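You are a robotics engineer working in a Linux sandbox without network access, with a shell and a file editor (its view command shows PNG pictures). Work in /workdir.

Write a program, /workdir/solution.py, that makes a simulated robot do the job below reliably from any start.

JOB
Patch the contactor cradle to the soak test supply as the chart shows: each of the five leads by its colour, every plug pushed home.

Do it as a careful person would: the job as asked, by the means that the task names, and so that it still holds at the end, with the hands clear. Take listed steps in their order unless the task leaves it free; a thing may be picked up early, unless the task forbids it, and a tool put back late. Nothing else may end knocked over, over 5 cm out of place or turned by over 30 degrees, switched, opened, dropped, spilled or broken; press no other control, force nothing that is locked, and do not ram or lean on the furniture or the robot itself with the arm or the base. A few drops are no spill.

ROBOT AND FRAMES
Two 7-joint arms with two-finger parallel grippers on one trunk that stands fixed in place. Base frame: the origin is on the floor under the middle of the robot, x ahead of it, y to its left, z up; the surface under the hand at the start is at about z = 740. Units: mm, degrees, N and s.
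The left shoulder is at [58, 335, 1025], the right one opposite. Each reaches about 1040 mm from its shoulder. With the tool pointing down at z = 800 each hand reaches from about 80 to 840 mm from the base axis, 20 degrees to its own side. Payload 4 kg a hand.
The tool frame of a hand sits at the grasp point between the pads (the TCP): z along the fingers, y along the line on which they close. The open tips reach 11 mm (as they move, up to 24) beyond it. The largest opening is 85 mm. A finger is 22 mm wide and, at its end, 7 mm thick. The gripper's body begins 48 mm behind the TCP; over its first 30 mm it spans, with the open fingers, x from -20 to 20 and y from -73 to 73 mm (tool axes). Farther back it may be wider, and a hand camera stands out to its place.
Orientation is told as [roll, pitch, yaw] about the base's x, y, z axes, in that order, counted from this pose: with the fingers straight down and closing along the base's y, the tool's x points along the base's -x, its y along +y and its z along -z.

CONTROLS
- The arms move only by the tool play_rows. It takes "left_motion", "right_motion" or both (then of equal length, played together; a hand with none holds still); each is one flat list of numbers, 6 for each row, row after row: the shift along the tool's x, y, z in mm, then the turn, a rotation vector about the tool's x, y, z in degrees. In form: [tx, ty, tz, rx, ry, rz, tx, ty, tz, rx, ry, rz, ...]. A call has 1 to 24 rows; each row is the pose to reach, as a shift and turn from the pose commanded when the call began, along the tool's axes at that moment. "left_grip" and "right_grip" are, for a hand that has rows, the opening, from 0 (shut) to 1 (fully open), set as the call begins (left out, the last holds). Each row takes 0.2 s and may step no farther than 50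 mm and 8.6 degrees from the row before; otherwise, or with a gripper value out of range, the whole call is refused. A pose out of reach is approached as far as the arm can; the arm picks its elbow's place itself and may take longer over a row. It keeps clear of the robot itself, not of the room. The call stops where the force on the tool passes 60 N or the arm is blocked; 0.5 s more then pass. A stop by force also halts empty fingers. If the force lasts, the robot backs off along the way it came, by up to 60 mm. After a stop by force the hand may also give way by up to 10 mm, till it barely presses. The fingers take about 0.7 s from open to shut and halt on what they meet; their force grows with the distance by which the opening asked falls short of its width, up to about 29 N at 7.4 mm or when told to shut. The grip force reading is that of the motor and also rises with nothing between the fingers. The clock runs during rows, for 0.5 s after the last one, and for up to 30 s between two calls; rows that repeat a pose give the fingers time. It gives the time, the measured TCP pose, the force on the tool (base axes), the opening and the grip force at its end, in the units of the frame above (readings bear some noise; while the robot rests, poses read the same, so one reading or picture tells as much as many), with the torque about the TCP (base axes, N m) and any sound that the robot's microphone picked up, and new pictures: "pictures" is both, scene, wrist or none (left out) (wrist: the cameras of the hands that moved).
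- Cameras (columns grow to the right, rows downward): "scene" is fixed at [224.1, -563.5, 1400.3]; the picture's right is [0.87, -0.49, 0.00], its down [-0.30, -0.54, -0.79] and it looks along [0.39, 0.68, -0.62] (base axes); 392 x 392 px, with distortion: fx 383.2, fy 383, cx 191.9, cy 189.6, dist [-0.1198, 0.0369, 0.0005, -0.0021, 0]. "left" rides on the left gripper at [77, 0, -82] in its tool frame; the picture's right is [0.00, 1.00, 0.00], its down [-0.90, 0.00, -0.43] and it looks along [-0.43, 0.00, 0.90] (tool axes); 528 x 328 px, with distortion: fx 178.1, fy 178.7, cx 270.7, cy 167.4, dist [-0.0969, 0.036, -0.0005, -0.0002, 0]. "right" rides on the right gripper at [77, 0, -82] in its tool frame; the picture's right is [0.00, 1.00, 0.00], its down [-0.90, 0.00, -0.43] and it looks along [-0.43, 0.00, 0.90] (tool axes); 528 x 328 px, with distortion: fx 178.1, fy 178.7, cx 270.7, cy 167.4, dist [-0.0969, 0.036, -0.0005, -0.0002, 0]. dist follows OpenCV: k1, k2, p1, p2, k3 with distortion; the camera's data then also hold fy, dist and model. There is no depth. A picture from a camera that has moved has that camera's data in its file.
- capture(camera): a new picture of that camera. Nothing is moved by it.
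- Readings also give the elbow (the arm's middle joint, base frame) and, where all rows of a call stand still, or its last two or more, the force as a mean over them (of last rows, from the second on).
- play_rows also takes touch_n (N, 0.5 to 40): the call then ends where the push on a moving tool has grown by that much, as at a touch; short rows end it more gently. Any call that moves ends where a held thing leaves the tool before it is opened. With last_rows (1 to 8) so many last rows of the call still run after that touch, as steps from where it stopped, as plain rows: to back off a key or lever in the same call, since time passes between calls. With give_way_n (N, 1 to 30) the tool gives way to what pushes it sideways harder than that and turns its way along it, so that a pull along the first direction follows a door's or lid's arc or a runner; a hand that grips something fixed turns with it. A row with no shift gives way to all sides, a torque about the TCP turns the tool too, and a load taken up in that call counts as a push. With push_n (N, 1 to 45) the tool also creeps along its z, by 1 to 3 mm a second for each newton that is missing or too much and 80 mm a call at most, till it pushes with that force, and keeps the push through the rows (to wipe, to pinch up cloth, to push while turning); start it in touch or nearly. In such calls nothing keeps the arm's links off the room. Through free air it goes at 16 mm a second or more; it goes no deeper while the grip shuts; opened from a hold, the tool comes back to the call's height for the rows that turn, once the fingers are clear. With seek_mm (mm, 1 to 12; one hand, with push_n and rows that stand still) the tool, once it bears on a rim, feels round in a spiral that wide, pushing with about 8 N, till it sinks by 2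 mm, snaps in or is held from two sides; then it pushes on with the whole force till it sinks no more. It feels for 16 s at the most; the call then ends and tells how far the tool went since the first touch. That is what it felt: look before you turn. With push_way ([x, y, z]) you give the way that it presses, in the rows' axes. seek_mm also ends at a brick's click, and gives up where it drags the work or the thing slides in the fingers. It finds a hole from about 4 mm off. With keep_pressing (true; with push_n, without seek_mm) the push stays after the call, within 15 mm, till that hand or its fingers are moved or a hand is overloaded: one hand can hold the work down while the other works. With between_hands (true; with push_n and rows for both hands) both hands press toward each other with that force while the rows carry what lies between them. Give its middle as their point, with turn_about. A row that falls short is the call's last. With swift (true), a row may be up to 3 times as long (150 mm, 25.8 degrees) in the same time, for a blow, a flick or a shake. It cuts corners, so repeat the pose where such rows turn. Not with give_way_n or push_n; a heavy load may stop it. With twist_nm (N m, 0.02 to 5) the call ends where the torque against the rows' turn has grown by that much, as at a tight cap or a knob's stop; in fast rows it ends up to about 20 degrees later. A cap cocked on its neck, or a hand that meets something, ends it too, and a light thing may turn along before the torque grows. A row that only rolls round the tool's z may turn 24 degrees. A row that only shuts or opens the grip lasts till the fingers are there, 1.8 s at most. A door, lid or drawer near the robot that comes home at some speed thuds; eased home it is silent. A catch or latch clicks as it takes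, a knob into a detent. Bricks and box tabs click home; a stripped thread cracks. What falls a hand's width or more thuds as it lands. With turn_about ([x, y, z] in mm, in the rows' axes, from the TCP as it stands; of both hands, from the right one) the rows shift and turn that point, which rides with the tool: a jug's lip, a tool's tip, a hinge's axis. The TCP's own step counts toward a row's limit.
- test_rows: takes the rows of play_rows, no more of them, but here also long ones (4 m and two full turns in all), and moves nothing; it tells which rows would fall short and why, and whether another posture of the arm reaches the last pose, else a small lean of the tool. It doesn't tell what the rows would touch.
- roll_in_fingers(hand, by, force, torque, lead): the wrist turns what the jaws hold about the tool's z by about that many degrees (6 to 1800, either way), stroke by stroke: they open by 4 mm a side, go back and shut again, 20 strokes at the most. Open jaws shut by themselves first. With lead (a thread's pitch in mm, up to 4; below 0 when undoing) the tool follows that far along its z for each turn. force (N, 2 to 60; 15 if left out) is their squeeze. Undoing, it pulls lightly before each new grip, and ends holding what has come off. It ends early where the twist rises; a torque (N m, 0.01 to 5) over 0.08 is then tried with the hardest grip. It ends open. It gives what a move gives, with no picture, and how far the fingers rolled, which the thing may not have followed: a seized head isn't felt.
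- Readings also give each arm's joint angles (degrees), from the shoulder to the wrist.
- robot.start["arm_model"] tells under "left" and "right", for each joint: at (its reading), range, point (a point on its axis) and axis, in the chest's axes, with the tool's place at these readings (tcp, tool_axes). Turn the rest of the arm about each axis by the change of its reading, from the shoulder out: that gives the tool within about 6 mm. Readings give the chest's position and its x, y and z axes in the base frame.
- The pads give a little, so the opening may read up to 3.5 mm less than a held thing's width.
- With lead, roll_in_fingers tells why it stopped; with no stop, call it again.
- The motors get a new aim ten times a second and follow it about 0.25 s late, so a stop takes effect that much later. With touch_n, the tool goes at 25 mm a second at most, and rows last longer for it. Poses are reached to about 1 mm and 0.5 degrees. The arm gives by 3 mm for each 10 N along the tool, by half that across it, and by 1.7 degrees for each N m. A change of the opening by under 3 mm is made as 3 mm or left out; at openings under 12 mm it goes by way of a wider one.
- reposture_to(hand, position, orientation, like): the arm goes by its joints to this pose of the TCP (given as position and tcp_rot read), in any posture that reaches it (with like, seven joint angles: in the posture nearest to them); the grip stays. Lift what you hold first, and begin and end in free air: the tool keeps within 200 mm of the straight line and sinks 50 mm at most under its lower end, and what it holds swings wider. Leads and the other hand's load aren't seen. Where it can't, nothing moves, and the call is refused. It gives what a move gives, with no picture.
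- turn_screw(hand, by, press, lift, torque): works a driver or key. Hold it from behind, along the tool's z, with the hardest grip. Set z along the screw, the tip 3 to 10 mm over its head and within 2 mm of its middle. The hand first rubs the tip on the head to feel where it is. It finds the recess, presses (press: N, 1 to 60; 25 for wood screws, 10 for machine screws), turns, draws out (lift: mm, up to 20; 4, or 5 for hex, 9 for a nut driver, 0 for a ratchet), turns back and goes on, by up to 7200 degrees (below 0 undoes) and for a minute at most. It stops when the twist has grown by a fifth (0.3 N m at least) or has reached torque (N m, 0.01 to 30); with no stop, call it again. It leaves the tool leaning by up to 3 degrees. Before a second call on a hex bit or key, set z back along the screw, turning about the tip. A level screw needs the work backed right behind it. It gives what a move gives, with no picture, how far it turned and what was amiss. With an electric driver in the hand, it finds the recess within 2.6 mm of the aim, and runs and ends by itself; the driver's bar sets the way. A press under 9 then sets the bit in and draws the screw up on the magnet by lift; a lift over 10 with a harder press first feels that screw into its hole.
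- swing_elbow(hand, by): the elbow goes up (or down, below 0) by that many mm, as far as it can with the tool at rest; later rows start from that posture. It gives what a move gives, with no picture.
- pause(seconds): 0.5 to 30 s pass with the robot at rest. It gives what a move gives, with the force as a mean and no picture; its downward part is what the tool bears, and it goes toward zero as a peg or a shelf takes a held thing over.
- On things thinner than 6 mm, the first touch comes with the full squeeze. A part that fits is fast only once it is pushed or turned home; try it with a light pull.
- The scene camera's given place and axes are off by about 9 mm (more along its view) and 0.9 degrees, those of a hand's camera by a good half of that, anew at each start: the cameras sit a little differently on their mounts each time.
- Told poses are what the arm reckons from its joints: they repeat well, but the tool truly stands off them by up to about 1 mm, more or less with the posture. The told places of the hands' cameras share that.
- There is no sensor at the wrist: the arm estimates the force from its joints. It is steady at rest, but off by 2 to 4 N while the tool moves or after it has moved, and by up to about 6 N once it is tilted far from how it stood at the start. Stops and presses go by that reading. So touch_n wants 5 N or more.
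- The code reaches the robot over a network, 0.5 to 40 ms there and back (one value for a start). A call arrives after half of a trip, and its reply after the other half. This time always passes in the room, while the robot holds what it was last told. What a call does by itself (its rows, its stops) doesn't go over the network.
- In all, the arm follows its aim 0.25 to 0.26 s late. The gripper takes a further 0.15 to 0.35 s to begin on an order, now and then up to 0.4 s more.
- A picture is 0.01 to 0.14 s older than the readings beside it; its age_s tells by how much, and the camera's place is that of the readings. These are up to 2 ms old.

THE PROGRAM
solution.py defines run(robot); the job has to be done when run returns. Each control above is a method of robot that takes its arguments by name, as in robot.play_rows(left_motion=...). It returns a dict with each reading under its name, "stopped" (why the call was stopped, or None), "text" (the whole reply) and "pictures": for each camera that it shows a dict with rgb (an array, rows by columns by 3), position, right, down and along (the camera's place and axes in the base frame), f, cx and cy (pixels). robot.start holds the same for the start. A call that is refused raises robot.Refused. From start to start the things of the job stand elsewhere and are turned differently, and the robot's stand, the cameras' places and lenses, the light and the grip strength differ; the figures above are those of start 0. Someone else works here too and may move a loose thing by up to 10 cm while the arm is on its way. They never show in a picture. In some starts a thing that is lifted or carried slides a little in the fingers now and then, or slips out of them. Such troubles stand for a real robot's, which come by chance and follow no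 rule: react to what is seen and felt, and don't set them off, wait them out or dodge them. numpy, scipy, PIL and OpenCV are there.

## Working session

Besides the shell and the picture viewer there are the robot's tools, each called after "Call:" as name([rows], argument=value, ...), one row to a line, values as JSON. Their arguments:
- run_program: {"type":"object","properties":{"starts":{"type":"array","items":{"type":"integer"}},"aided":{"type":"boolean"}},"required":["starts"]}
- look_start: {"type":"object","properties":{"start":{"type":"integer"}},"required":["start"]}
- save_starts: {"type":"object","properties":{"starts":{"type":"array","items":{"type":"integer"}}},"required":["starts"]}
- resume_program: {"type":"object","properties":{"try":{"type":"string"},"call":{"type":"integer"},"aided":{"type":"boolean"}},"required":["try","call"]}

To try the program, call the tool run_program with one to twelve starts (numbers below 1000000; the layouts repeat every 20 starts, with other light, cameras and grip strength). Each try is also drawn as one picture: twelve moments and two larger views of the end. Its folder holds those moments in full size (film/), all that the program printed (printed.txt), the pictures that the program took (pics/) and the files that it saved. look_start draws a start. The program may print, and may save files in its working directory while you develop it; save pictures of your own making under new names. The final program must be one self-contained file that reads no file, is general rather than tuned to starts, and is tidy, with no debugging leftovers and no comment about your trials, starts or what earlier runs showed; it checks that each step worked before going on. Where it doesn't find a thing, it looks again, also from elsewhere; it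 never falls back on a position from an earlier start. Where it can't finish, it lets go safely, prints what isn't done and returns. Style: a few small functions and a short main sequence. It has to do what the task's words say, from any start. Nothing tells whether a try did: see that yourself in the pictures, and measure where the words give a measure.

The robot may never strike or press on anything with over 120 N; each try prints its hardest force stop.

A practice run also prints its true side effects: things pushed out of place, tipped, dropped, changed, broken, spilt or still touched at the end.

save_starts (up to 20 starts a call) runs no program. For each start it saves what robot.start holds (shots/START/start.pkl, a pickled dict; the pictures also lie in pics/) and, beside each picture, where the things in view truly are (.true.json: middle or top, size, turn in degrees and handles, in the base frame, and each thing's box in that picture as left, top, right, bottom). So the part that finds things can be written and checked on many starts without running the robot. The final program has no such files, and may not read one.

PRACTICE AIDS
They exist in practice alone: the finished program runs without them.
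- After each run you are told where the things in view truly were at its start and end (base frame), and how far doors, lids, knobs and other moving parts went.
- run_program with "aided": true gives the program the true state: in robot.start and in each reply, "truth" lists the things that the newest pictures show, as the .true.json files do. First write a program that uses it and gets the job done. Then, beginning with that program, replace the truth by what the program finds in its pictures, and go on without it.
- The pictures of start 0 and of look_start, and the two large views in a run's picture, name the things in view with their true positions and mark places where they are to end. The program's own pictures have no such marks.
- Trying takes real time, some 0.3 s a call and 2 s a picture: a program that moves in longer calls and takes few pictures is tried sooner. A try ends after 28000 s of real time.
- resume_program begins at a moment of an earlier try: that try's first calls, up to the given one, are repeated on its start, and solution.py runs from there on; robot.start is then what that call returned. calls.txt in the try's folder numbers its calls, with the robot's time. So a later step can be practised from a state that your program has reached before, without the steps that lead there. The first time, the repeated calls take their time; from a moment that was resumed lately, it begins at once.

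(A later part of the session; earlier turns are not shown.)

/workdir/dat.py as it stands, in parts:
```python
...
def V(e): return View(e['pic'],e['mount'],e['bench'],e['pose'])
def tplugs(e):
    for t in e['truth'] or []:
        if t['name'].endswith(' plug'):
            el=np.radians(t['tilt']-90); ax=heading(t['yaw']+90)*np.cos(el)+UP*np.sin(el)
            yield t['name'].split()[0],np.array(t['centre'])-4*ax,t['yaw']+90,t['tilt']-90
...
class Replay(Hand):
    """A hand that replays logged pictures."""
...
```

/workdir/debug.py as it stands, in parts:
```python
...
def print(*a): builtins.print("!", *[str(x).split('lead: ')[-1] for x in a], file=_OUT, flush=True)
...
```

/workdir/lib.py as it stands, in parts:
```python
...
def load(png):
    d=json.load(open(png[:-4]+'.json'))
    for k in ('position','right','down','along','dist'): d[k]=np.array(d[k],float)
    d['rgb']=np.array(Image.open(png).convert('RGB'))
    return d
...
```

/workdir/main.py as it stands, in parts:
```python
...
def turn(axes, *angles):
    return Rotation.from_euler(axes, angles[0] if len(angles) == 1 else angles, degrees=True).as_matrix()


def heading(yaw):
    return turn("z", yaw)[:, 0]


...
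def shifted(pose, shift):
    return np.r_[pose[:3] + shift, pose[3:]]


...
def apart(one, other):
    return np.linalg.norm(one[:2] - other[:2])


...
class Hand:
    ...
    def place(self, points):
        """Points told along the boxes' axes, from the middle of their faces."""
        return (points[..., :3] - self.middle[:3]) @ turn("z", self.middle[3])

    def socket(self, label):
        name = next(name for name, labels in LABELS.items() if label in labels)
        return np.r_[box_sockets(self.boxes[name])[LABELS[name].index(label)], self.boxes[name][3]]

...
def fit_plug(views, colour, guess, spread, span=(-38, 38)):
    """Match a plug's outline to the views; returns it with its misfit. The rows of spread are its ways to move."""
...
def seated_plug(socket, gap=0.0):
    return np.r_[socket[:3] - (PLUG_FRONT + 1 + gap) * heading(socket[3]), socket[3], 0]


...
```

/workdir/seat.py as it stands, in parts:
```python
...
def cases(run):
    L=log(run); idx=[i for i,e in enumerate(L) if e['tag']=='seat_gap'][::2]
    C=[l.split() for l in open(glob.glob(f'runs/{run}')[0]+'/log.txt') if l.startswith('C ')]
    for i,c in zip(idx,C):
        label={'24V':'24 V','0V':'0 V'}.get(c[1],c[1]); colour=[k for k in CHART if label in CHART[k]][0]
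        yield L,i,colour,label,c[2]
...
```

```bash
cd /workdir && cat debug.py && cat show.py && cat seat.py && cat t9.py && cat ex.py && cat sheet.py && ls runs | tail -30
```

```text
# ======================= development logging =======================
import builtins, pickle, sys, time, traceback
np.set_printoptions(precision=1, suppress=True, linewidth=220)
_OUT = open('log.txt', 'w'); _LOG = []; _STACK = []; _S = dict(clock=0, truth=None, calls=0)
def print(*a): builtins.print("!", *[str(x).split('lead: ')[-1] for x in a], file=_OUT, flush=True)
def _say(*a): builtins.print(*a, file=_OUT, flush=True)
def _tplugs():
    for t in _S['truth'] or []:
        if t['name'].endswith(' plug'): yield t
class _Proxy:
    def __init__(s, r): s.r = r; s.start = r.start; s.Refused = r.Refused
    def __getattr__(s, n):
        def call(**k):
            rep = getattr(s.r, n)(**k); _S['calls'] += 1
            _S['clock'] = rep.get('clock', _S['clock'])
            if n == 'capture': _S['truth'] = rep.get('truth'); _S['pic'] = rep['pictures'][k['camera']]
            return rep
        return call
_play = Hand.play
def _play2(h, poses, opening=None, **o):
    _play(h, poses, opening, **o); r = h.reply
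    heard = [l for l in r['text'].split('\n') if l.startswith('heard')]
    _say(f"  {_S['calls']} {h.name[0]} {r['clock']:.0f}s {_STACK[-1] if _STACK else ''}", poses[-1], 'e', (h.pose - poses[-1]), 'F', h.read('force'), 'w', h.read('width'), (r['stopped'] or '')[:60], *heard)
    if heard and not (_STACK[-1] == 'push' and heard == ['heard: snap']): _say('H', _S['calls'], _STACK[-1], *heard)
    if r['stopped']: _say('S', _S['calls'], _STACK[-1], r['stopped'].split('): ')[-1][:24], _f(h.read('force'), 0))
Hand.play = _play2
_look = Hand.look
def _look2(h, *a, **k):
    v = _look(h, *a, **k)
    _LOG.append(dict(tag=_STACK[-1] if _STACK else '', hand=h.name, pic=v.picture, truth=_S['truth'], mount=h.mount, bench=h.bench, pose=h.pose, width=h.read('width'), boxes=h.boxes, call=_S['calls']))
    return v
Hand.look = _look2
def _near(p, colour=None):
    c = [t for t in _tplugs() if colour is None or t['name'].startswith(colour)]
    if not c: return ''
    t = min(c, key=lambda t: np.linalg.norm(t['centre'] - p[:3]))
    return _f(np.r_[(np.array(t['centre']) - 4 * heading(p[3]) - p[:3]) @ turn('z', p[3]), t['tilt'] - 90], 0)
def _wrap(name, show=None, owner=None):
    f = getattr(owner, name) if owner else globals()[name]
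    def g(*a, **k):
        _STACK.append(name)
        try: out = f(*a, **k)
        finally: _STACK.pop()
        if show: _say(show(out, *a, **k))
        return out
    if owner: setattr(owner, name, g)
    else: globals()[name] = g
def _held(h, tip):
    if not _S['truth']: return ''
    _STACK.append('held'); h.look(); _STACK.pop()
    P = h.pose; R = tool_axes(P)
    for t in _tplugs():
        if np.linalg.norm(t['centre'] - P[:3]) < 45:
            e = np.radians(t['tilt'] - 90); ax = heading(P[5]) * np.cos(e) + UP * np.sin(e)
            return _f(np.r_[(t['centre'] + 29 * ax - P[:3] - R @ tip) @ turn('z', P[5]), t['tilt'] - 90], 0)
    return 'held nothing'
def _f(v, n=1): return '[' + ' '.join(f'{x:.{n}f}' for x in v) + ']'
_wrap('survey', lambda o, h, b: f"V {h.name[0]} {_f(h.mount[:3])} {' '.join(_f(v[[0, 1, 3]]) for v in h.boxes.values())}")
for _n in ('search_boxes', 'loose_plugs', 'go_down', 'put_back', 'plug_in', 'let_go', 'grasp'): _wrap(_n)
_wrap('examine', lambda o, h, c, p: f"E {c} {h.name[0]} p{len(_LOG) - 3} c{_S['calls']} {_f(np.r_[h.place(o[0])[:2], o[0][2] - 746.5, o[0][3:]], 0)} {_near(o[0], c)}")
_ways = ways_in
def ways_in(h, p, others):
    w = list(_ways(h, p, others)); c, e, q = min(w, key=lambda x: x[0])
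    _say(f"G {c:.0f}/{min(x[0] for x in w[:8]):.0f}" + (_f(((q[:3] - p[:3]) @ plug_axes(p))[[0, 2]] + [7, -21], 0) if e is q else ' slide' + _f(((e - q)[:3] @ plug_axes(p))[:2], 0)))
    return w
_wrap('tug', lambda o, h, l, p: "T tug")
_wrap('press_home', lambda o, h, l, g: "T pressed")
_insert = insert
def insert(h, label, tip):
    _S['first'] = True; _STACK.append('insert')
    try: return _insert(h, label, tip)
    finally: _STACK.pop(); _S['first'] = False
_push = push
def push(h, s, tip, first):
    if _S.get('first') and _S['truth']: _say('I', _held(h, tip)); _S['first'] = False
    return _push(h, s, tip, first)
_wrap('push', lambda o, h, s, tip, f: f"P {o[0]:.1f}{'s' if o[1] else ''}" + (_f((h.pose[:3] + tool_axes(h.pose) @ tip - s[:3])[1:]) if o[0] > 5 else ''))
_wrap('seat_gap', lambda o, h, c, l: f"C {l.replace(' ', '')} {o if o is None else round(o, 1)} " + (_near(seated_plug(h.socket(l)), c) if o is not None else ''))
_wrap('park', None, Hand); _wrap('unfold', None, Hand); _wrap('patch', None, Job)
_advance = Job.advance
def _advance2(j, c):
    if _S['clock'] > _CAP: raise _TimeUp()
    return _advance(j, c)
Job.advance = _advance2
class _TimeUp(Exception): pass
_CAP = 800
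_run = run
def run(robot):
    try: _run(_Proxy(robot))
    except _TimeUp: _say('! TIME UP')
    except Exception: _say('! CRASH', traceback.format_exc()); raise
    finally:
        _say('END', _S['clock'], 'cpu', round(time.process_time())); pickle.dump(_LOG, open('log.pkl', 'wb'))
# show.py RUN... : only the eventful attempts
import sys,re,glob
for pat in sys.argv[1:]:
  for run in sorted(glob.glob('runs/'+pat)):
    recs=[]; 
    for l in open(run+'/log.txt'):
        if not re.match('[A-Z!]',l): continue
        l=l.strip().replace('the fingers did not close on the','NOTCLOSED').replace('the plug is not where it was seen','NOTTHERE').replace('the force on the tool ch','touch').replace("something is in the fingers' way",'INWAY').replace('-0 ','0 ').replace('-0]','0]')
        if re.match('E |END|V ',l) or not recs: recs.append([])
        recs[-1].append(l)
    print('==',run[5:],recs[-1][0] if recs else '')
    for r in recs[:-1]:
        kinds=[x.split()[0] for x in r]
        if kinds==['V']: continue
        # drop unremarkable seat checks
        def odd(x):
            p=x.split(); return p[0]!='C' or p[2]=='None' or abs(float(p[2]))>2.5 or (len(p)>3 and abs(float(p[3][1:]))>3)
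        r=[x for x in r if odd(x)]; kinds=[x.split()[0] for x in r]
        if kinds in (['E','G','I','P'],['E','G','P']) and 's' in r[-1] : continue
        out=[]
        for x in r:
            if out and out[-1][0]==x: out[-1][1]+=1
            else: out.append([x,1])
        print(' ',' | '.join(x+(f' x{n}' if n>1 else '') for x,n in out)[:400])
from dat import *
import re,sys
def cases(run):
    L=log(run); idx=[i for i,e in enumerate(L) if e['tag']=='seat_gap'][::2]
    C=[l.split() for l in open(glob.glob(f'runs/{run}')[0]+'/log.txt') if l.startswith('C ')]
    for i,c in zip(idx,C):
        label={'24V':'24 V','0V':'0 V'}.get(c[1],c[1]); colour=[k for k in CHART if label in CHART[k]][0]
        yield L,i,colour,label,c[2]
if __name__=='__main__':
    ims=[]
    for run,lab,k in [a.split(':') for a in sys.argv[1:]]:
        L,i,c,label,g=[x for x in cases(run) if x[3].replace(' ','')==lab][int(k)]; h=Replay(L,i); s=h.socket(label)
        for e in L[i:i+2]:
            v=V(e); G=grid(s[0]+np.arange(10,-70,-.4),s[1]+np.arange(36,-36,-.4),[778.])[:,:,0]
            a=np.nan_to_num(v.sample(v.rgb,G)).clip(0,255).astype(np.uint8).copy(); cv2.putText(a,f'{lab} {g}',(4,190),0,0.55,(0,255,0),2)
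            ims+=[a,paint(np.nan_to_num(v.sample(v.shades,G)))]
    save(ims,8)
from seat import *
import collections
from scipy.ndimage import gaussian_filter1d
W={'brown':(1,0,-1),'red':(1,-1,0),'blue':(-1,0,1),'black':(-1,0,0),'grey':(-1,0,1)}
R=collections.defaultdict(list)
for run in ('012_start0','012_start13','012_start5','012_start16','012_start2','012_start9'):
    for L,i,c,label,g in cases(run):
        h=Replay(L,i); s=h.socket(label); vs=[V(e) for e in L[i:i+2]]; home=seated_plug(s)
        t=[t for t in tplugs(L[i+1]) if t[0]==c and apart(t[1],home)<8 and t[1][2]>770]
        if g=='None' or not t:
            if t or g!='None': print('odd',run,i,label,g)
            continue
        gaps=np.arange(-6,20,0.25)
        pts=home[:3]+grid(-PLUG_FRONT-gaps,np.arange(-7,7.1,1),[-PLUG_HALF])[:,:,0]@plug_axes(home).T
        F=np.log(np.mean([v.sample(v.rgb,pts) for v in vs],axis=(0,2))+6)@W[c]
        F2=np.mean([np.log(v.sample(v.rgb,pts)+6) for v in vs],axis=(0,2))@W[c]
        R[c].append((gaps[gaussian_filter1d(F,5,order=1,mode='nearest').argmin()],gaps[gaussian_filter1d(F2,5,order=1,mode='nearest').argmin()],float(g),h.place(t[0][1]-0)[0]+16))
for c,v in R.items():
    v=np.array(v); print(c,len(v),'min',v.min(0),'med',np.median(v,0),'max',v.max(0))
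# ex.py run colour:pic ... -> examine views, top-down, with the chosen way in
from dat import *
import sys
ims=[]
for a in sys.argv[1:]:
    if ':' not in a: L=log(a); continue
    c,i=a.split(':')[:2]; i=int(i); vs=[V(e) for e in L[i:i+3]]; h=Replay(L,i)
    P=L[i]['pose'][:3]/2+L[i+2]['pose'][:3]/2+[12,0,0]
    try: plug,pts=examine(h,c,P); F=True
    except Trouble: plug=np.r_[P,0,0]; pts=lead_points(vs,h,plug); F=False
    G=grid(plug[0]+np.arange(70,-130,-.55),plug[1]+np.arange(100,-100,-.55),[748.])[:,:,0]
    im=np.nan_to_num(vs[1].sample(vs[1].rgb,G)).clip(0,255).astype(np.uint8).copy(); b=np.full_like(im,255)
    px=lambda p:(int((G[0,0,1]-p[1])/.55),int((G[0,0,0]-p[0])/.55))
    for p in pts[np.argsort(pts[:,2])]:
        cv2.circle(b,px(p),(3 if p[2]>758 else 2) if p[2]>746 else 1,PAL[int(p[3])].tolist(),-1)
    if F:
        line=trace_cord(pts,c,plug); others=without_lead(pts,c,line)
        for p in line: cv2.circle(b,px(p),2,(255,0,255),-1)
        w=list(ways_in(h,plug,others)); cost,e,q=min(w,key=lambda x:x[0])
        for r,col in((e,(0,200,255)),(q,(255,200,0))):
            tip=r[:3]+tool_axes(r)@[0,0,24]
            for m in (im,b): cv2.polylines(m,[np.array([px(tip+turn('z',plug[3])@[x,y,0]) for x,y in((-13,-19),(13,-19),(13,19),(-13,19))])],True,col,1)
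        print(a,plug.round(1),round(cost,1),round(min(x[0] for x in w[:8]),1))
    cv2.putText(im,a,(4,16),0,0.55,(0,255,0),2); ims+=[im,b]
save(ims,4)
import sys,pickle,cv2,numpy as np
from PIL import Image
# sheet.py run scale cols selector...   selector: tag or index or a-b
L=pickle.load(open(sys.argv[1]+'/log.pkl','rb')); s=float(sys.argv[2]); cols=int(sys.argv[3])
idx=[]
for a in sys.argv[4:]:
    if a[0].isdigit():
        r=[int(x) for x in a.split('-')]; idx+=range(r[0],min(r[-1]+1,len(L)))
    else: idx+=[i for i,e in enumerate(L) if e['tag']==a]
ims=[]
for i in idx:
    im=cv2.resize(L[i]['pic']['rgb'],None,fx=s,fy=s,interpolation=cv2.INTER_CUBIC)[::-1,::-1].copy()
    im=im[int(45*s):].copy()
    cv2.putText(im,f"{i} {L[i]['tag']}",(4,16),0,0.55,(0,255,0),2); ims.append(im)
while len(ims)%cols: ims.append(ims[0]*0)
Image.fromarray(np.vstack([np.hstack(ims[i:i+cols]) for i in range(0,len(ims),cols)])).save('v/a.png')
002_start0
003_start0
004_start0
005_start0
006_start0
007_start0
008_start0
008_start13
008_start16
008_start5
009_start3
009_start5
009_start8
010_start0
010_start13
011_start0
011_start13
011_start16
011_start2
011_start5
011_start9
012_start0
012_start13
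012_start16
012_start2
012_start5
012_start9
```

```bash
cd /workdir && cat dat.py && python show.py '012_*'
```

```text
import pickle,glob,json,numpy as np,cv2
from main import *
import main
from PIL import Image
np.set_printoptions(precision=2,suppress=True,linewidth=200)
def log(run): return pickle.load(open(glob.glob(f'runs/{run}')[0]+'/log.pkl','rb'))
def V(e): return View(e['pic'],e['mount'],e['bench'],e['pose'])
def tplugs(e):
    for t in e['truth'] or []:
        if t['name'].endswith(' plug'):
            el=np.radians(t['tilt']-90); ax=heading(t['yaw']+90)*np.cos(el)+UP*np.sin(el)
            yield t['name'].split()[0],np.array(t['centre'])-4*ax,t['yaw']+90,t['tilt']-90
PAL=np.array([[170,90,20],[255,0,0],[0,80,255],[0,0,0],[0,200,120]],np.float32)
def paint(s): return np.clip(255*(1-s.sum(-1,keepdims=True)).clip(0,1)+s@PAL,0,255).astype(np.uint8)
class Replay(Hand):
    """A hand that replays logged pictures."""
    def __init__(s,L,i):
        s.L,s.i=L,i; e=L[i]; s.name=e['hand']; s.side=1 if s.name=='left' else -1
        s.mount,s.bench,s.boxes=e['mount'],e['bench'],e['boxes']; s.views=[]
    def look(s,*a,**k):
        s.e=s.L[s.i]; s.i+=1; v=View(s.e['pic'],s.mount,s.bench,s.e['pose']); s.views.append(v); return v
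    @property
    def pose(s): return s.e['pose']
def save(ims,cols):
    while len(ims)%cols: ims.append(ims[0]*0)
    Image.fromarray(np.vstack([np.hstack(ims[i:i+cols]) for i in range(0,len(ims),cols)]).astype(np.uint8)).save('v/a.png')
== 012_start0 END 827.7 cpu 48
  E grey l p85 c341 [-12 217 0 53 0] [-1 0 0 0] | G 1000/1000[0 0] | ! NOTCLOSED cord alone
  E grey l p90 c357 [-11 216 0 57 0] [-1 0 0 0] | G 1000/1000[0 0] | S 363 tug touch [3 3 0] | T tug
  E grey l p95 c376 [-12 216 0 59 0] [-1 0 0 0] | G 1000/1000[0 0] | S 382 tug touch [2 3 0] | T tug | ! NOTTHERE x4
  E grey l p130 c466 [-11 207 0 57 0] [-2 0 0 0] | G 1000/1000[0 0] | S 472 tug touch [1 2 1] | T tug | ! NOTTHERE x2 | C 5 None | C L3 None
  E grey l p169 c560 [-11 201 0 58 0] [-2 0 0 0] | G 1000/1000[0 0] | S 566 tug touch [-1 4 0] | T tug | ! NOTTHERE x5
  E grey r p211 c665 [-10 197 0 59 0] [0 1 0 0] | G 1000/1000[0 0] | ! the cord is too near the boxes | ! NOTTHERE x3 | C 5 None | C L3 None | ! TIME UP
== 012_start13 END 806.1 cpu 36
  E red l p37 c129 [-84 162 0 4 0] [0 -1 0 0] | G 54/70 slide[0 -26] | T tug
  E red r p42 c149 [-143 172 0 -2 0] [-2 0 0 -1] | G 0/0[0 0] | I [-1 0 8 3] | P -0.5 | P -0.4 | P -0.6 | P -0.4 | P -0.6 x4 | P 15.3s[0.2 -6.6]
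  E red l p50 c228 [-94 202 5 54 -10] [-1 -2 1 -12] | G 1/1[0 0] | S 231 go_down touch [-1 0 0] | I [0 -1 -2 -3] | P 0.3 | P 16.3s[0.7 0.2]
  E black r p82 c379 [-137 -155 0 -55 0] [-1 -1 0 -1] | G 18/18[3 3] | S 385 tug touch [4 -3 0] | T tug
  E grey l p103 c474 [-120 186 0 56 0] [0 1 0 0] | G 0/0[0 0] | I [0 0 0 0] | P 15.5s[0.8 -0.7] | C L3 -3.1 [-1 0 0 1] | C 24V 2.7 [-1 0 0 0] | C 1 4.5 [-2 0 0 0] | P 24.1[-0.0 -5.0] | T pressed | C 1 4.2 [-2 0 0 1] | P 23.9[0.1 -4.4] | T pressed | C 1 5.4 [-2 0 0 1] | P 23.6[0.0 -4.6] | T pressed | C 1 4.1 [-2 0 0 1] | P 27.6[0.4 -4.6] | T pressed | C 1 4.1 [-2 0 0 1] | P 24.8[0.2 -4.1] | T pressed
== 012_start16 END 702.3 cpu 44
  E black l p69 c271 [-80 -177 0 -27 0] [-1 0 0 0] | G 8/37 slide[0 38] | ! NOTCLOSED plug alone | ! NOTTHERE x7
  E black l p127 c409 [-89 -223 0 -22 0] [-3 -6 0 0] | G 12/51 slide[-45 0] | T tug
  E grey l p140 c463 [-57 172 0 49 0] [-1 0 0 0] | G 16/36 slide[0 38] | T tug
  E grey l p153 c518 [-71 219 0 75 0] [-1 1 0 0] | G 0/0[0 0] | I [0 0 0 0] | P 16.2s[0.4 -0.1] | C 3 None
== 012_start2 END 805.4 cpu 38
  E grey l p85 c344 [-23 247 0 19 0] [-1 -1 0 0] | G 1/1[-3 0] | I [-1 -1 0 0] | P 15.9s[-0.4 0.3] | ! NOTTHERE x2
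  E grey l p105 c411 [-90 167 0 47 0] [-2 0 0 0] | G 7/32 slide[0 26] | I [-4 -1 0 0] | P 19.5s[-0.1 -0.5] | C 24V 2.9 [-2 -1 0 0] | C 1 3.8 [0 0 0 0] | S 495 push the arm was blocked; the [-3 2 2] | P 14.9[0.6 -4.7] | T pressed | C 1 3.9 [0 0 0 0] | S 517 push the arm was blocked; the [-4 1 1] | P 15.0[0.7 -4.3] | T pressed | C 1 3.5 [0 0 0 0] | S 540 push the arm was blocked; the [-5 1 4] | P 16.3
== 012_start5 END 804.5 cpu 35
  E grey l p93 c372 [-80 162 0 47 0] [0 0 0 0] | G 7/27 slide[0 38] | I [-1 0 0 0] | P 16.9s[0.6 -0.0] | C 24V 3.3 [-1 1 0 0] | C 1 5.5 [-1 0 0 0] | P 24.7[0.4 -4.6] | T pressed | C 1 5.7 [-1 0 0 1] | P 24.5[0.2 -4.1] | T pressed | C 1 5.3 [-1 0 0 1] | P 24.9[0.0 -4.2] | T pressed | C 1 5.9 [-1 0 0 1] | P 24.8[0.1 -4.3] | T pressed | C 1 4.9 [-1 0 0 1] | P 25.8[0.0 -4.2] | T pressed | C 1 4.5 [-1 0 
== 012_start9 END 819.6 cpu 39
  E red r p37 c130 [-98 95 0 17 0] [1 1 0 0] | G 0/0[0 0] | I [1 0 0 0] | P 16.6s[0.7 -0.1] | ! NOTTHERE x2
  E black l p79 c298 [-153 -104 0 -11 0] [-1 0 0 0] | G 0/0[0 0] | S 306 put_back the arm was blocked; the [4 -11 -2] | ! the plug could not be carried to its socket
  E grey l p108 c428 [-139 166 0 62 0] [0 0 0 0] | G 0/0[0 0] | I [0 1 0 0] | P 16.5s[-0.2 -0.3] | C 1 5.1 [0 1 0 0] | S 511 push the arm was blocked; the [-3 0 2] | P 17.2[0.8 -6.4] | T pressed | C 1 4.7 [0 1 0 1] | P 28.2[0.4 -6.1] | T pressed | C 1 5.3 [0 1 0 1] | P 28.5[0.6 -5.7] | T pressed | C 1 3.7 [0 1 0 1] | P 28.9[0.7 -4.6] | T pressed | C 1 6.7 [0 1 0 1] | P 24.0[0.7 -4.6] | T pressed | C
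```

View /workdir/start0/pics/000_scene.png

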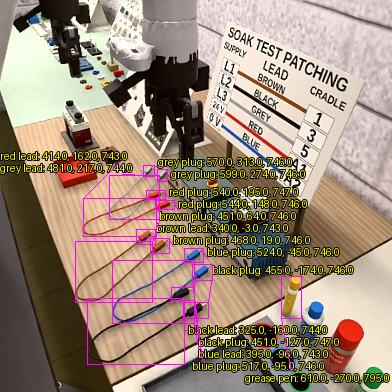

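```bash
cd /workdir && ls shots | head -30 | tr '\n' ' '; ls shots/0 shots/0/pics; python - <<'E'
import json,glob
d=json.load(open(sorted(glob.glob('shots/0/pics/*scene*.true.json'))[0]))
print(type(d)); 
for t in (d if isinstance(d,list) else d.get('things',d)): print(str(t)[:200])
E
```

```text
0 1 10 11 12 13 14 15 16 17 18 19 2 3 4 5 6 7 8 9 shots/0:
pics
start.pkl

shots/0/pics:
000_left.json
000_left.png
000_left.true.json
000_right.json
000_right.png
000_right.true.json
000_scene.json
000_scene.png
000_scene.true.json
<class 'dict'>
{'name': 'brown lead', 'centre': [340.0, -3.0, 743.0], 'corners': [[255.0, -16.0, 742.0], [282.0, -53.0, 742.0], [443.0, 10.0, 746.0], [426.0, 55.0, 746.0]], 'top_z': 746.0, 'box': [75, 241, 152, 302]
{'name': 'brown plug', 'centre': [451.0, 64.0, 746.0], 'size': [13.0, 13.0, 58.0], 'yaw': -69.0, 'tilt': 90, 'foot_top_z': [740.0, 753.0], 'box': [136, 229, 155, 244]}
{'name': 'brown plug', 'centre': [468.0, 19.0, 746.0], 'size': [13.0, 13.0, 58.0], 'yaw': -69.0, 'tilt': 90, 'foot_top_z': [740.0, 753.0], 'box': [150, 238, 169, 253]}
{'name': 'black lead', 'centre': [325.0, -160.0, 744.0], 'corners': [[241.0, -148.0, 742.0], [257.0, -191.0, 742.0], [428.0, -176.0, 746.0], [424.0, -129.0, 747.0]], 'top_z': 747.0, 'box': [87, 298, 1
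{'name': 'black plug', 'centre': [451.0, -127.0, 747.0], 'size': [13.0, 13.0, 58.0], 'yaw': -86.0, 'tilt': 89, 'foot_top_z': [740.0, 754.0], 'box': [171, 287, 194, 300]}
{'name': 'black plug', 'centre': [455.0, -174.0, 746.0], 'size': [13.0, 13.0, 58.0], 'yaw': -86.0, 'tilt': 90, 'foot_top_z': [740.0, 753.0], 'box': [183, 302, 208, 318]}
{'name': 'grey lead', 'centre': [481.0, 217.0, 744.0], 'corners': [[404.0, 187.0, 746.0], [430.0, 153.0, 743.0], [577.0, 258.0, 747.0], [549.0, 297.0, 746.0]], 'top_z': 747.0, 'box': [109, 175, 159, 2
{'name': 'grey plug', 'centre': [570.0, 313.0, 746.0], 'size': [13.0, 13.0, 58.0], 'yaw': -54.0, 'tilt': 90, 'foot_top_z': [740.0, 753.0], 'box': [143, 165, 154, 176]}
{'name': 'grey plug', 'centre': [599.0, 274.0, 746.0], 'size': [13.0, 13.0, 58.0], 'yaw': -54.0, 'tilt': 90, 'foot_top_z': [740.0, 753.0], 'box': [157, 169, 167, 181]}
{'name': 'red lead', 'centre': [414.0, 162.0, 743.0], 'corners': [[330.0, 173.0, 742.0], [334.0, 138.0, 742.0], [517.0, 145.0, 746.0], [513.0, 193.0, 747.0]], 'top_z': 747.0, 'box': [83, 198, 156, 236
{'name': 'red plug', 'centre': [540.0, 195.0, 747.0], 'size': [13.0, 13.0, 58.0], 'yaw': -85.0, 'tilt': 90, 'foot_top_z': [740.0, 753.0], 'box': [146, 190, 165, 199]}
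{'name': 'red plug', 'centre': [544.0, 148.0, 746.0], 'size': [13.0, 13.0, 58.0], 'yaw': -85.0, 'tilt': 90, 'foot_top_z': [740.0, 753.0], 'box': [155, 200, 174, 209]}
{'name': 'blue lead', 'centre': [395.0, -96.0, 743.0], 'corners': [[309.0, -93.0, 742.0], [319.0, -128.0, 742.0], [490.0, -102.0, 746.0], [498.0, -51.0, 746.0]], 'top_z': 746.0, 'box': [112, 260, 194,
{'name': 'blue plug', 'centre': [524.0, -45.0, 746.0], 'size': [13.0, 13.0, 58.0], 'yaw': -77.0, 'tilt': 90, 'foot_top_z': [740.0, 753.0], 'box': [184, 248, 203, 262]}
{'name': 'blue plug', 'centre': [517.0, -95.0, 746.0], 'size': [13.0, 13.0, 58.0], 'yaw': -76.0, 'tilt': 90, 'foot_top_z': [740.0, 753.0], 'box': [192, 264, 212, 280]}
{'name': 'grease pen', 'centre': [610.0, -270.0, 795.0], 'size': [20.0, 20.0, 110.0], 'yaw': -90.0, 'tilt': 0, 'foot_top_z': [740.0, 850.0], 'box': [281, 276, 301, 318]}
```

```bash
cd /workdir && python seat.py 012_start13:1:0 012_start13:1:1 012_start9:1:1 012_start5:L1:1 012_start5:24V:1 012_start13:L3:0 012_start2:0V:1 012_start2:3:1
```

```text
(no output)
```

View /workdir/v/a.png

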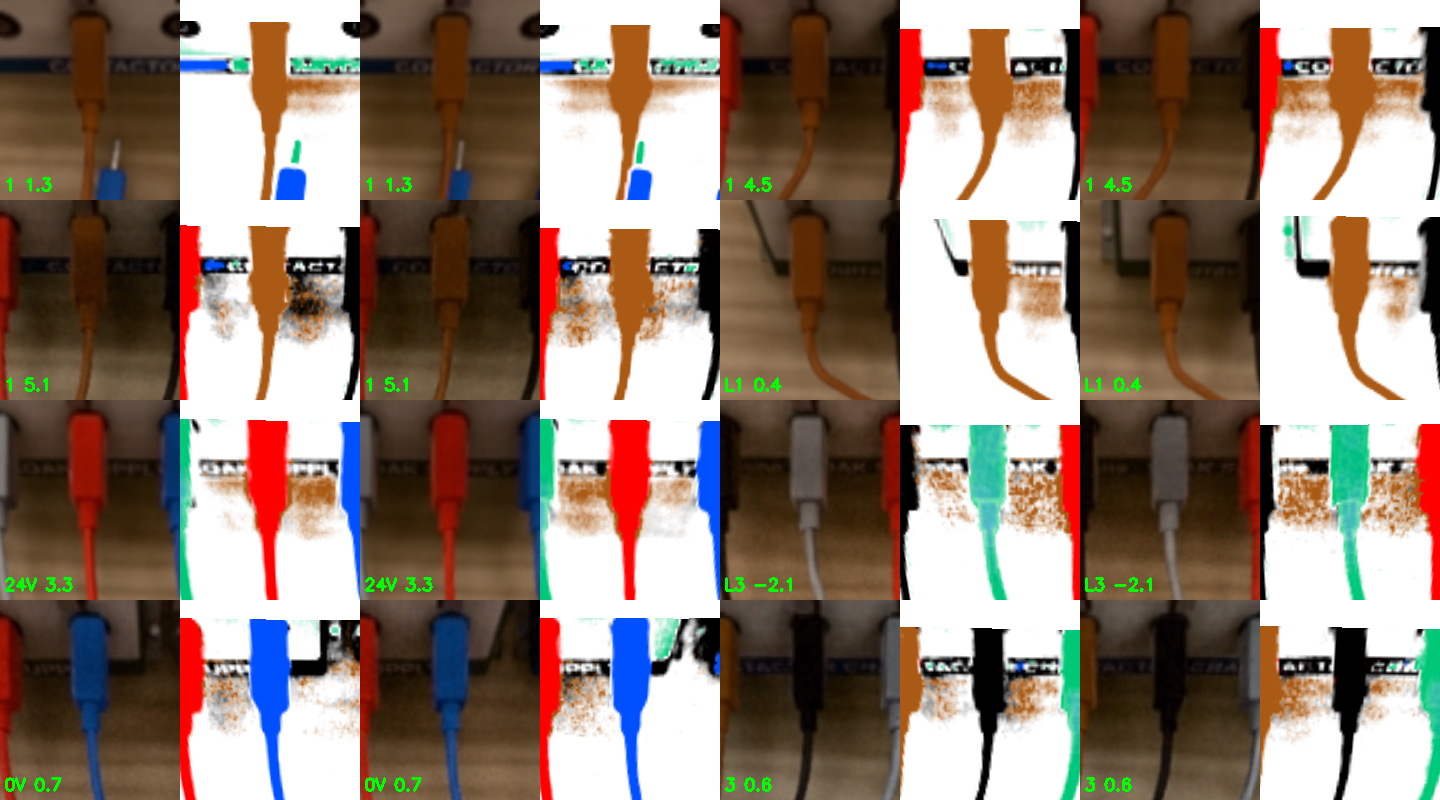

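```bash
cd /workdir && cat > t10.py <<'E'
from seat import *
import collections
R=collections.defaultdict(list)
for run in ('012_start0','012_start13','012_start5','012_start16','012_start2','012_start9'):
    for L,i,c,label,g in cases(run):
        h=Replay(L,i); s=h.socket(label); vs=[V(e) for e in L[i:i+2]]; home=seated_plug(s)
        for v in vs: v.pose=shifted(v.pose,8*heading(s[3]))
        t=[t for t in tplugs(L[i+1]) if t[0]==c and apart(t[1],home)<8 and t[1][2]>770]
        if g=='None' or not t: continue
        way=heading(s[3]); spread = np.array([np.r_[3 * way, 0, 0], np.r_[0.3 * heading(s[3] + 90), 0, 0]])
        R[c].append([(home - fit_plug(vs, c, seated_plug(s,g0), spread, span=sp)[0])[:3] @ way for g0,sp in((0,(4,20)),(4,(4,20)),(2,(-26,20)))]+[float(g),-(h.place(t[0][1])[0]+16)])
for c,v in R.items():
    v=np.array(v); print(c,len(v),'min',v.min(0),'med',np.median(v,0),'max',v.max(0))
E
python t10.py
```

```text
brown 72 min [-1.83 -1.78 -1.19 -0.6  -0.38] med [-1.12 -1.05 -0.    4.1   1.  ] max [-0.09 -0.04  1.07  6.7   1.95]
red 35 min [-2.24 -2.16 -1.31 -0.1  -0.36] med [-1.82 -1.72 -0.87  1.4   1.16] max [-0.64 -0.6   0.35  3.5   1.94]
blue 34 min [-1.84 -1.78 -1.32 -1.1  -0.42] med [-1.27 -1.2  -0.82  0.1   0.94] max [-0.19 -0.14  0.37  1.3   2.11]
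black 33 min [-2.75 -2.68 -2.17 -1.8  -6.24] med [-1.52 -1.44 -1.11 -0.4   0.91] max [-0.06 -0.01  0.02  1.8   1.87]
grey 28 min [-0.45 -0.28 -0.72 -3.1  -0.4 ] med [ 0.66  0.75  0.01 -0.95  1.22] max [2.54 2.6  1.56 0.3  1.85]
```

```bash
cd /workdir && python - <<'E'
import json,glob,numpy as np
from main import turn
for s in range(20):
    T={}
    for f in glob.glob(f'shots/{s}/pics/*.true.json'):
        d=json.load(open(f)); d=d if isinstance(d,list) else d['things']
        for t in d: T[(t['name'],tuple(t.get('centre',())))]=t
    if s==0: print(sorted({k[0] for k in T}))
    pen=[t for k,t in T.items() if k[0]=='grease pen']
    if not pen: print(s,'nopen'); continue
    R=turn('z',pen[0]['yaw']+90); o=np.array(pen[0]['centre'])-R@[15,-305,0]
    P=sorted([(k[0].split()[0],(np.array(t['centre'])-o)@R,t['yaw']-pen[0]['yaw']) for k,t in T.items() if k[0].endswith(' plug')],key=lambda p:-p[1][1])
    print(s,' '.join(f"{p[0][:3]}({p[1][0]:.0f},{p[1][1]:.0f},{p[2]:.0f})" for p in P))
E
```

```text
['black lead', 'black plug', 'blue lead', 'blue plug', 'brown lead', 'brown plug', 'grease pen', 'grey lead', 'grey plug', 'red lead', 'red plug']
0 gre(-25,278,36) gre(4,239,36) red(-55,160,5) red(-51,113,5) bro(-144,29,21) bro(-127,-16,21) blu(-71,-80,13) blu(-78,-130,14) bla(-144,-162,4) bla(-140,-209,4)
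1 nopen
2 gre(-35,294,19) gre(-20,248,19) red(-91,204,4) red(-87,157,5) bro(-70,24,-25) bro(-90,-19,-25) blu(-96,-83,-38) blu(-125,-121,-38) bla(-126,-188,-5) bla(-131,-236,-5)
3 gre(-21,269,-37) gre(-50,231,-37) red(-61,161,-7) red(-66,114,-7) bro(-95,31,-4) bro(-99,-17,-5) blu(-107,-66,-20) blu(-116,-103,-20) bla(-164,-169,-36) bla(-193,-207,-36)
4 gre(-73,272,-18) gre(-87,227,-18) red(-58,145,-19) red(-74,99,-19) bro(-137,21,32) bro(-142,-33,45) blu(-53,-103,-1) blu(-51,-130,4) bla(-84,-167,11) bla(-75,-214,11)
5 gre(-47,253,-20) gre(-63,208,-20) red(-71,127,9) red(-63,80,9) bro(-123,44,3) bro(-121,-4,3) blu(-95,-70,20) blu(-80,-116,22) bla(-135,-186,-1) bla(-135,-234,-6)
6 nopen
7 nopen
8 gre(-32,261,-35) gre(-59,222,-35) red(-79,139,2) red(-77,91,2) bro(-108,42,-9) bro(-115,-5,-9) blu(-95,-52,-17) blu(-109,-98,-17) bla(-116,-166,12) bla(-106,-213,12)
9 gre(-126,232,4) gre(-123,184,4) red(-109,142,17) red(-95,96,17) bro(-53,12,2) bro(-52,-36,2) bla(-149,-104,-10) blu(-52,-106,5) bla(-158,-151,-10) blu(-47,-154,5)
10 nopen
11 gre(-67,283,-10) gre(-76,236,-10) red(-55,115,-30) red(-79,74,-30) bro(-88,3,10) bro(-72,-44,10) blu(-105,-98,-13) blu(-118,-143,-16) bla(-139,-195,-5) bla(-143,-243,-5)
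12 nopen
13 nopen
14 nopen
15 nopen
16 gre(-74,219,9) gre(-54,181,3) red(-50,121,-14) red(-91,80,-15) bro(-57,27,4) bro(-54,-21,4) blu(-73,-79,28) blu(-54,-122,30) bla(-105,-187,10) bla(-84,-222,17)
17 gre(-98,241,29) gre(-74,199,29) red(-123,150,14) red(-112,103,14) bro(-115,7,2) bro(-113,-41,2) blu(-115,-81,-4) blu(-118,-129,-4) bla(-182,-177,29) bla(-159,-219,29)
18 nopen
19 gre(17,288,-8) gre(10,240,-8) red(-111,135,0) red(-111,87,0) bro(-76,41,17) bro(-62,-5,17) blu(-59,-82,7) blu(-53,-130,7) bla(-69,-192,0) bla(-69,-240,0)
```

```bash
cd /workdir && grep -n -B14 -A6 'S 306' runs/012_start9/log.txt | cut -c1-220; grep -n '^30[3-7]\b' runs/012_start9/calls.txt | cut -c1-400; grep '^V' runs/012_start9/log.txt
```

```text
245-  292 r 339s park [ 380. -480. 1030.    0.    0.  -60.] e [-0.7  0.   1.2 -0.1  0.   0.1] F [-0.2 -0.2  1.6] w 22.0 
246-  293 l 343s examine [ 431.7 -224.9  832.9    0.   -23.     0.1] e [-0.1 -0.2 -0.3  0.   0.1  0.2] F [-0.3  0.3 -0.9] w 22.0 
247-  295 l 345s examine [ 498.7 -169.9  832.9    0.     5.     0.1] e [ 0.3  0.3 -0.8  0.1 -0.1 -0.2] F [ 2.1  1.5 -0.5] w 22.0 
248-  297 l 347s examine [ 431.6 -114.9  832.9    0.   -23.     0.1] e [ 0.7  0.4  0.   0.  -0.1  0.1] F [1.9 1.  0.1] w 22.0 
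249-E black l p79 c298 [-153 -104 0 -11 0] [-1 0 -0 0]
250-G 0/0[-0 -0]
251-  299 l 350s go_down [ 435.7 -167.2  840.     0.   -12.   -10.9] e [-0.6  0.  -0.3 -0.1  0.1 -0. ] F [-0.7 -1.4  0.8] w 22.0 
252-  300 l 351s go_down [ 435.7 -167.2  802.5    0.   -12.   -10.9] e [ 0.3  0.4  0.5 -0.2  0.  -0. ] F [-0.4  1.4  0.3] w 22.0 
253-  301 l 353s go_down [ 435.7 -167.2  767.5    0.   -12.   -10.9] e [ 0.1  0.1 -0.2 -0.2  0.   0.1] F [-1.4  0.   0.9] w 22.0 
254-  302 l 355s grasp [ 435.7 -167.2  767.5   -0.1  -12.   -10.8] e [ 0.1  0.2 -0.1 -0.2  0.  -0.1] F [-1.1  0.   1. ] w 12.8 
255-  303 l 356s plug_in [ 401.3 -160.6  770.5   -0.1  -12.   -10.8] e [ 0.3 -0.2  0.4 -0.2  0.   0. ] F [3.1 0.7 1.3] w 12.8 
256-  304 l 357s plug_in [ 401.4 -160.6  840.    -0.1  -12.   -10.8] e [1.6 0.4 0.5 0.3 0.  0. ] F [ 5.8 -0.2  0.6] w 12.8 
257-  305 l 362s insert [505.   76.1 833.9   0.  -12.    0. ] e [  2.4 -32.1   3.6  -4.6  -0.9  -0.1] F [  6.8 -29.7  -5.2] w 12.8 
258-  306 l 363s put_back [482.4  44.  837.5  -4.6 -12.9  -0.1] e [  4.4 -11.7   1.3  -2.6  -0.9   0.1] F [  3.5 -10.7  -2.3] w 12.8 stopped in row 4 (left hand): the arm was blocked; the comma
259:S 306 put_back the arm was blocked; the [4 -11 -2]
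260-  307 l 367s put_back [ 416.  -163.4  840.     0.   -12.   -10.9] e [-0.9  4.8 -2.6  0.5  0.3 -0. ] F [1.3 1.2 0.7] w 12.8 
261-  308 l 368s put_back [ 416.  -163.4  812.5    0.   -12.   -10.9] e [-0.6  3.9 -2.4  0.5  0.3 -0. ] F [-0.4  0.6  1.5] w 12.8 
262-  309 l 370s put_back [ 415.9 -162.5  769.5    0.1  -11.9  -10.9] e [-0.4  3.  -1.3  0.4  0.2  0.1] F [ 0.4 -0.5  0.2] w 12.8 
263-! the plug could not be carried to its socket
264-  310 l 372s patch [ 415.8 -161.7  769.2    0.2  -11.9  -10.9] e [-0.2  2.3 -0.9  0.3  0.2  0.1] F [ 0.3 -0.4  0.5] w 22.0 
265-  311 l 373s patch [ 415.8 -161.7  840.     0.2  -11.9  -10.9] e [ 0.   2.1 -0.7  0.3  0.1  0.1] F [2.  1.3 0.8] w 22.0 
303:303 356.1 s play_rows
304:304 357.2 s play_rows
305:305 361.5 s play_rows
306:306 363.4 s play_rows
307:307 366.9 s play_rows
V r [2.8 2.6 -1.1] [593.6 -170.9 -0.0] [593.7 39.1 -0.0]
V l [-0.8 1.5 3.9] [595.2 -169.8 0.1] [594.9 40.2 0.0]
```

```bash
cd /workdir && python sheet.py runs/012_start9 0.9 3 75-89 && grep -A12 'could not be carried' runs/012_start9/log.txt | grep '^[A-Z!]'; grep '^[A-Z!]' runs/012_start9/log.txt | sed -n 30,60p
```

```text
! the plug could not be carried to its socket
E black l p84 c321 [-172 -97 0 -14 0] [-1 -0 -0 0]
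G 1/1[-3 0]
E blue r p71 c262 [-55 -107 0 6 0] [0 1 -0 0]
G 0/0[-0 0]
I [1 0 0 0]
P 17.0s[1.0 -0.3]
C 0V 0.0 [0 1 -0 0]
E black l p79 c298 [-153 -104 0 -11 0] [-1 0 -0 0]
G 0/0[-0 -0]
S 306 put_back the arm was blocked; the [4 -11 -2]
! the plug could not be carried to its socket
E black l p84 c321 [-172 -97 0 -14 0] [-1 -0 -0 0]
G 1/1[-3 0]
I [-0 -0 1 0]
P 16.6s[-0.2 -0.5]
C L2 -0.8 [-1 -0 -0 0]
E black r p92 c357 [-177 -132 0 -71 0] [-1 1 -0 0]
G 0/0[0 0]
I [-1 1 0 0]
P 17.9s[0.8 0.0]
C 3 -0.2 [0 1 0 0]
E grey r p100 c392 [-126 184 0 4 0] [1 1 -0 0]
G 0/0[0 -0]
I [1 0 -0 0]
P 16.2s[0.6 -0.2]
C 5 -1.6 [0 1 0 0]
E grey l p108 c428 [-139 166 0 62 0] [-0 0 -0 0]
G 0/0[0 -0]
I [-0 1 0 0]
P 16.5s[-0.2 -0.3]
C L3 -1.2 [-1 -0 -0 0]
C L1 -0.4 [-1 -0 -0 0]
C L2 -1.2 [-1 -0 -0 0]
```

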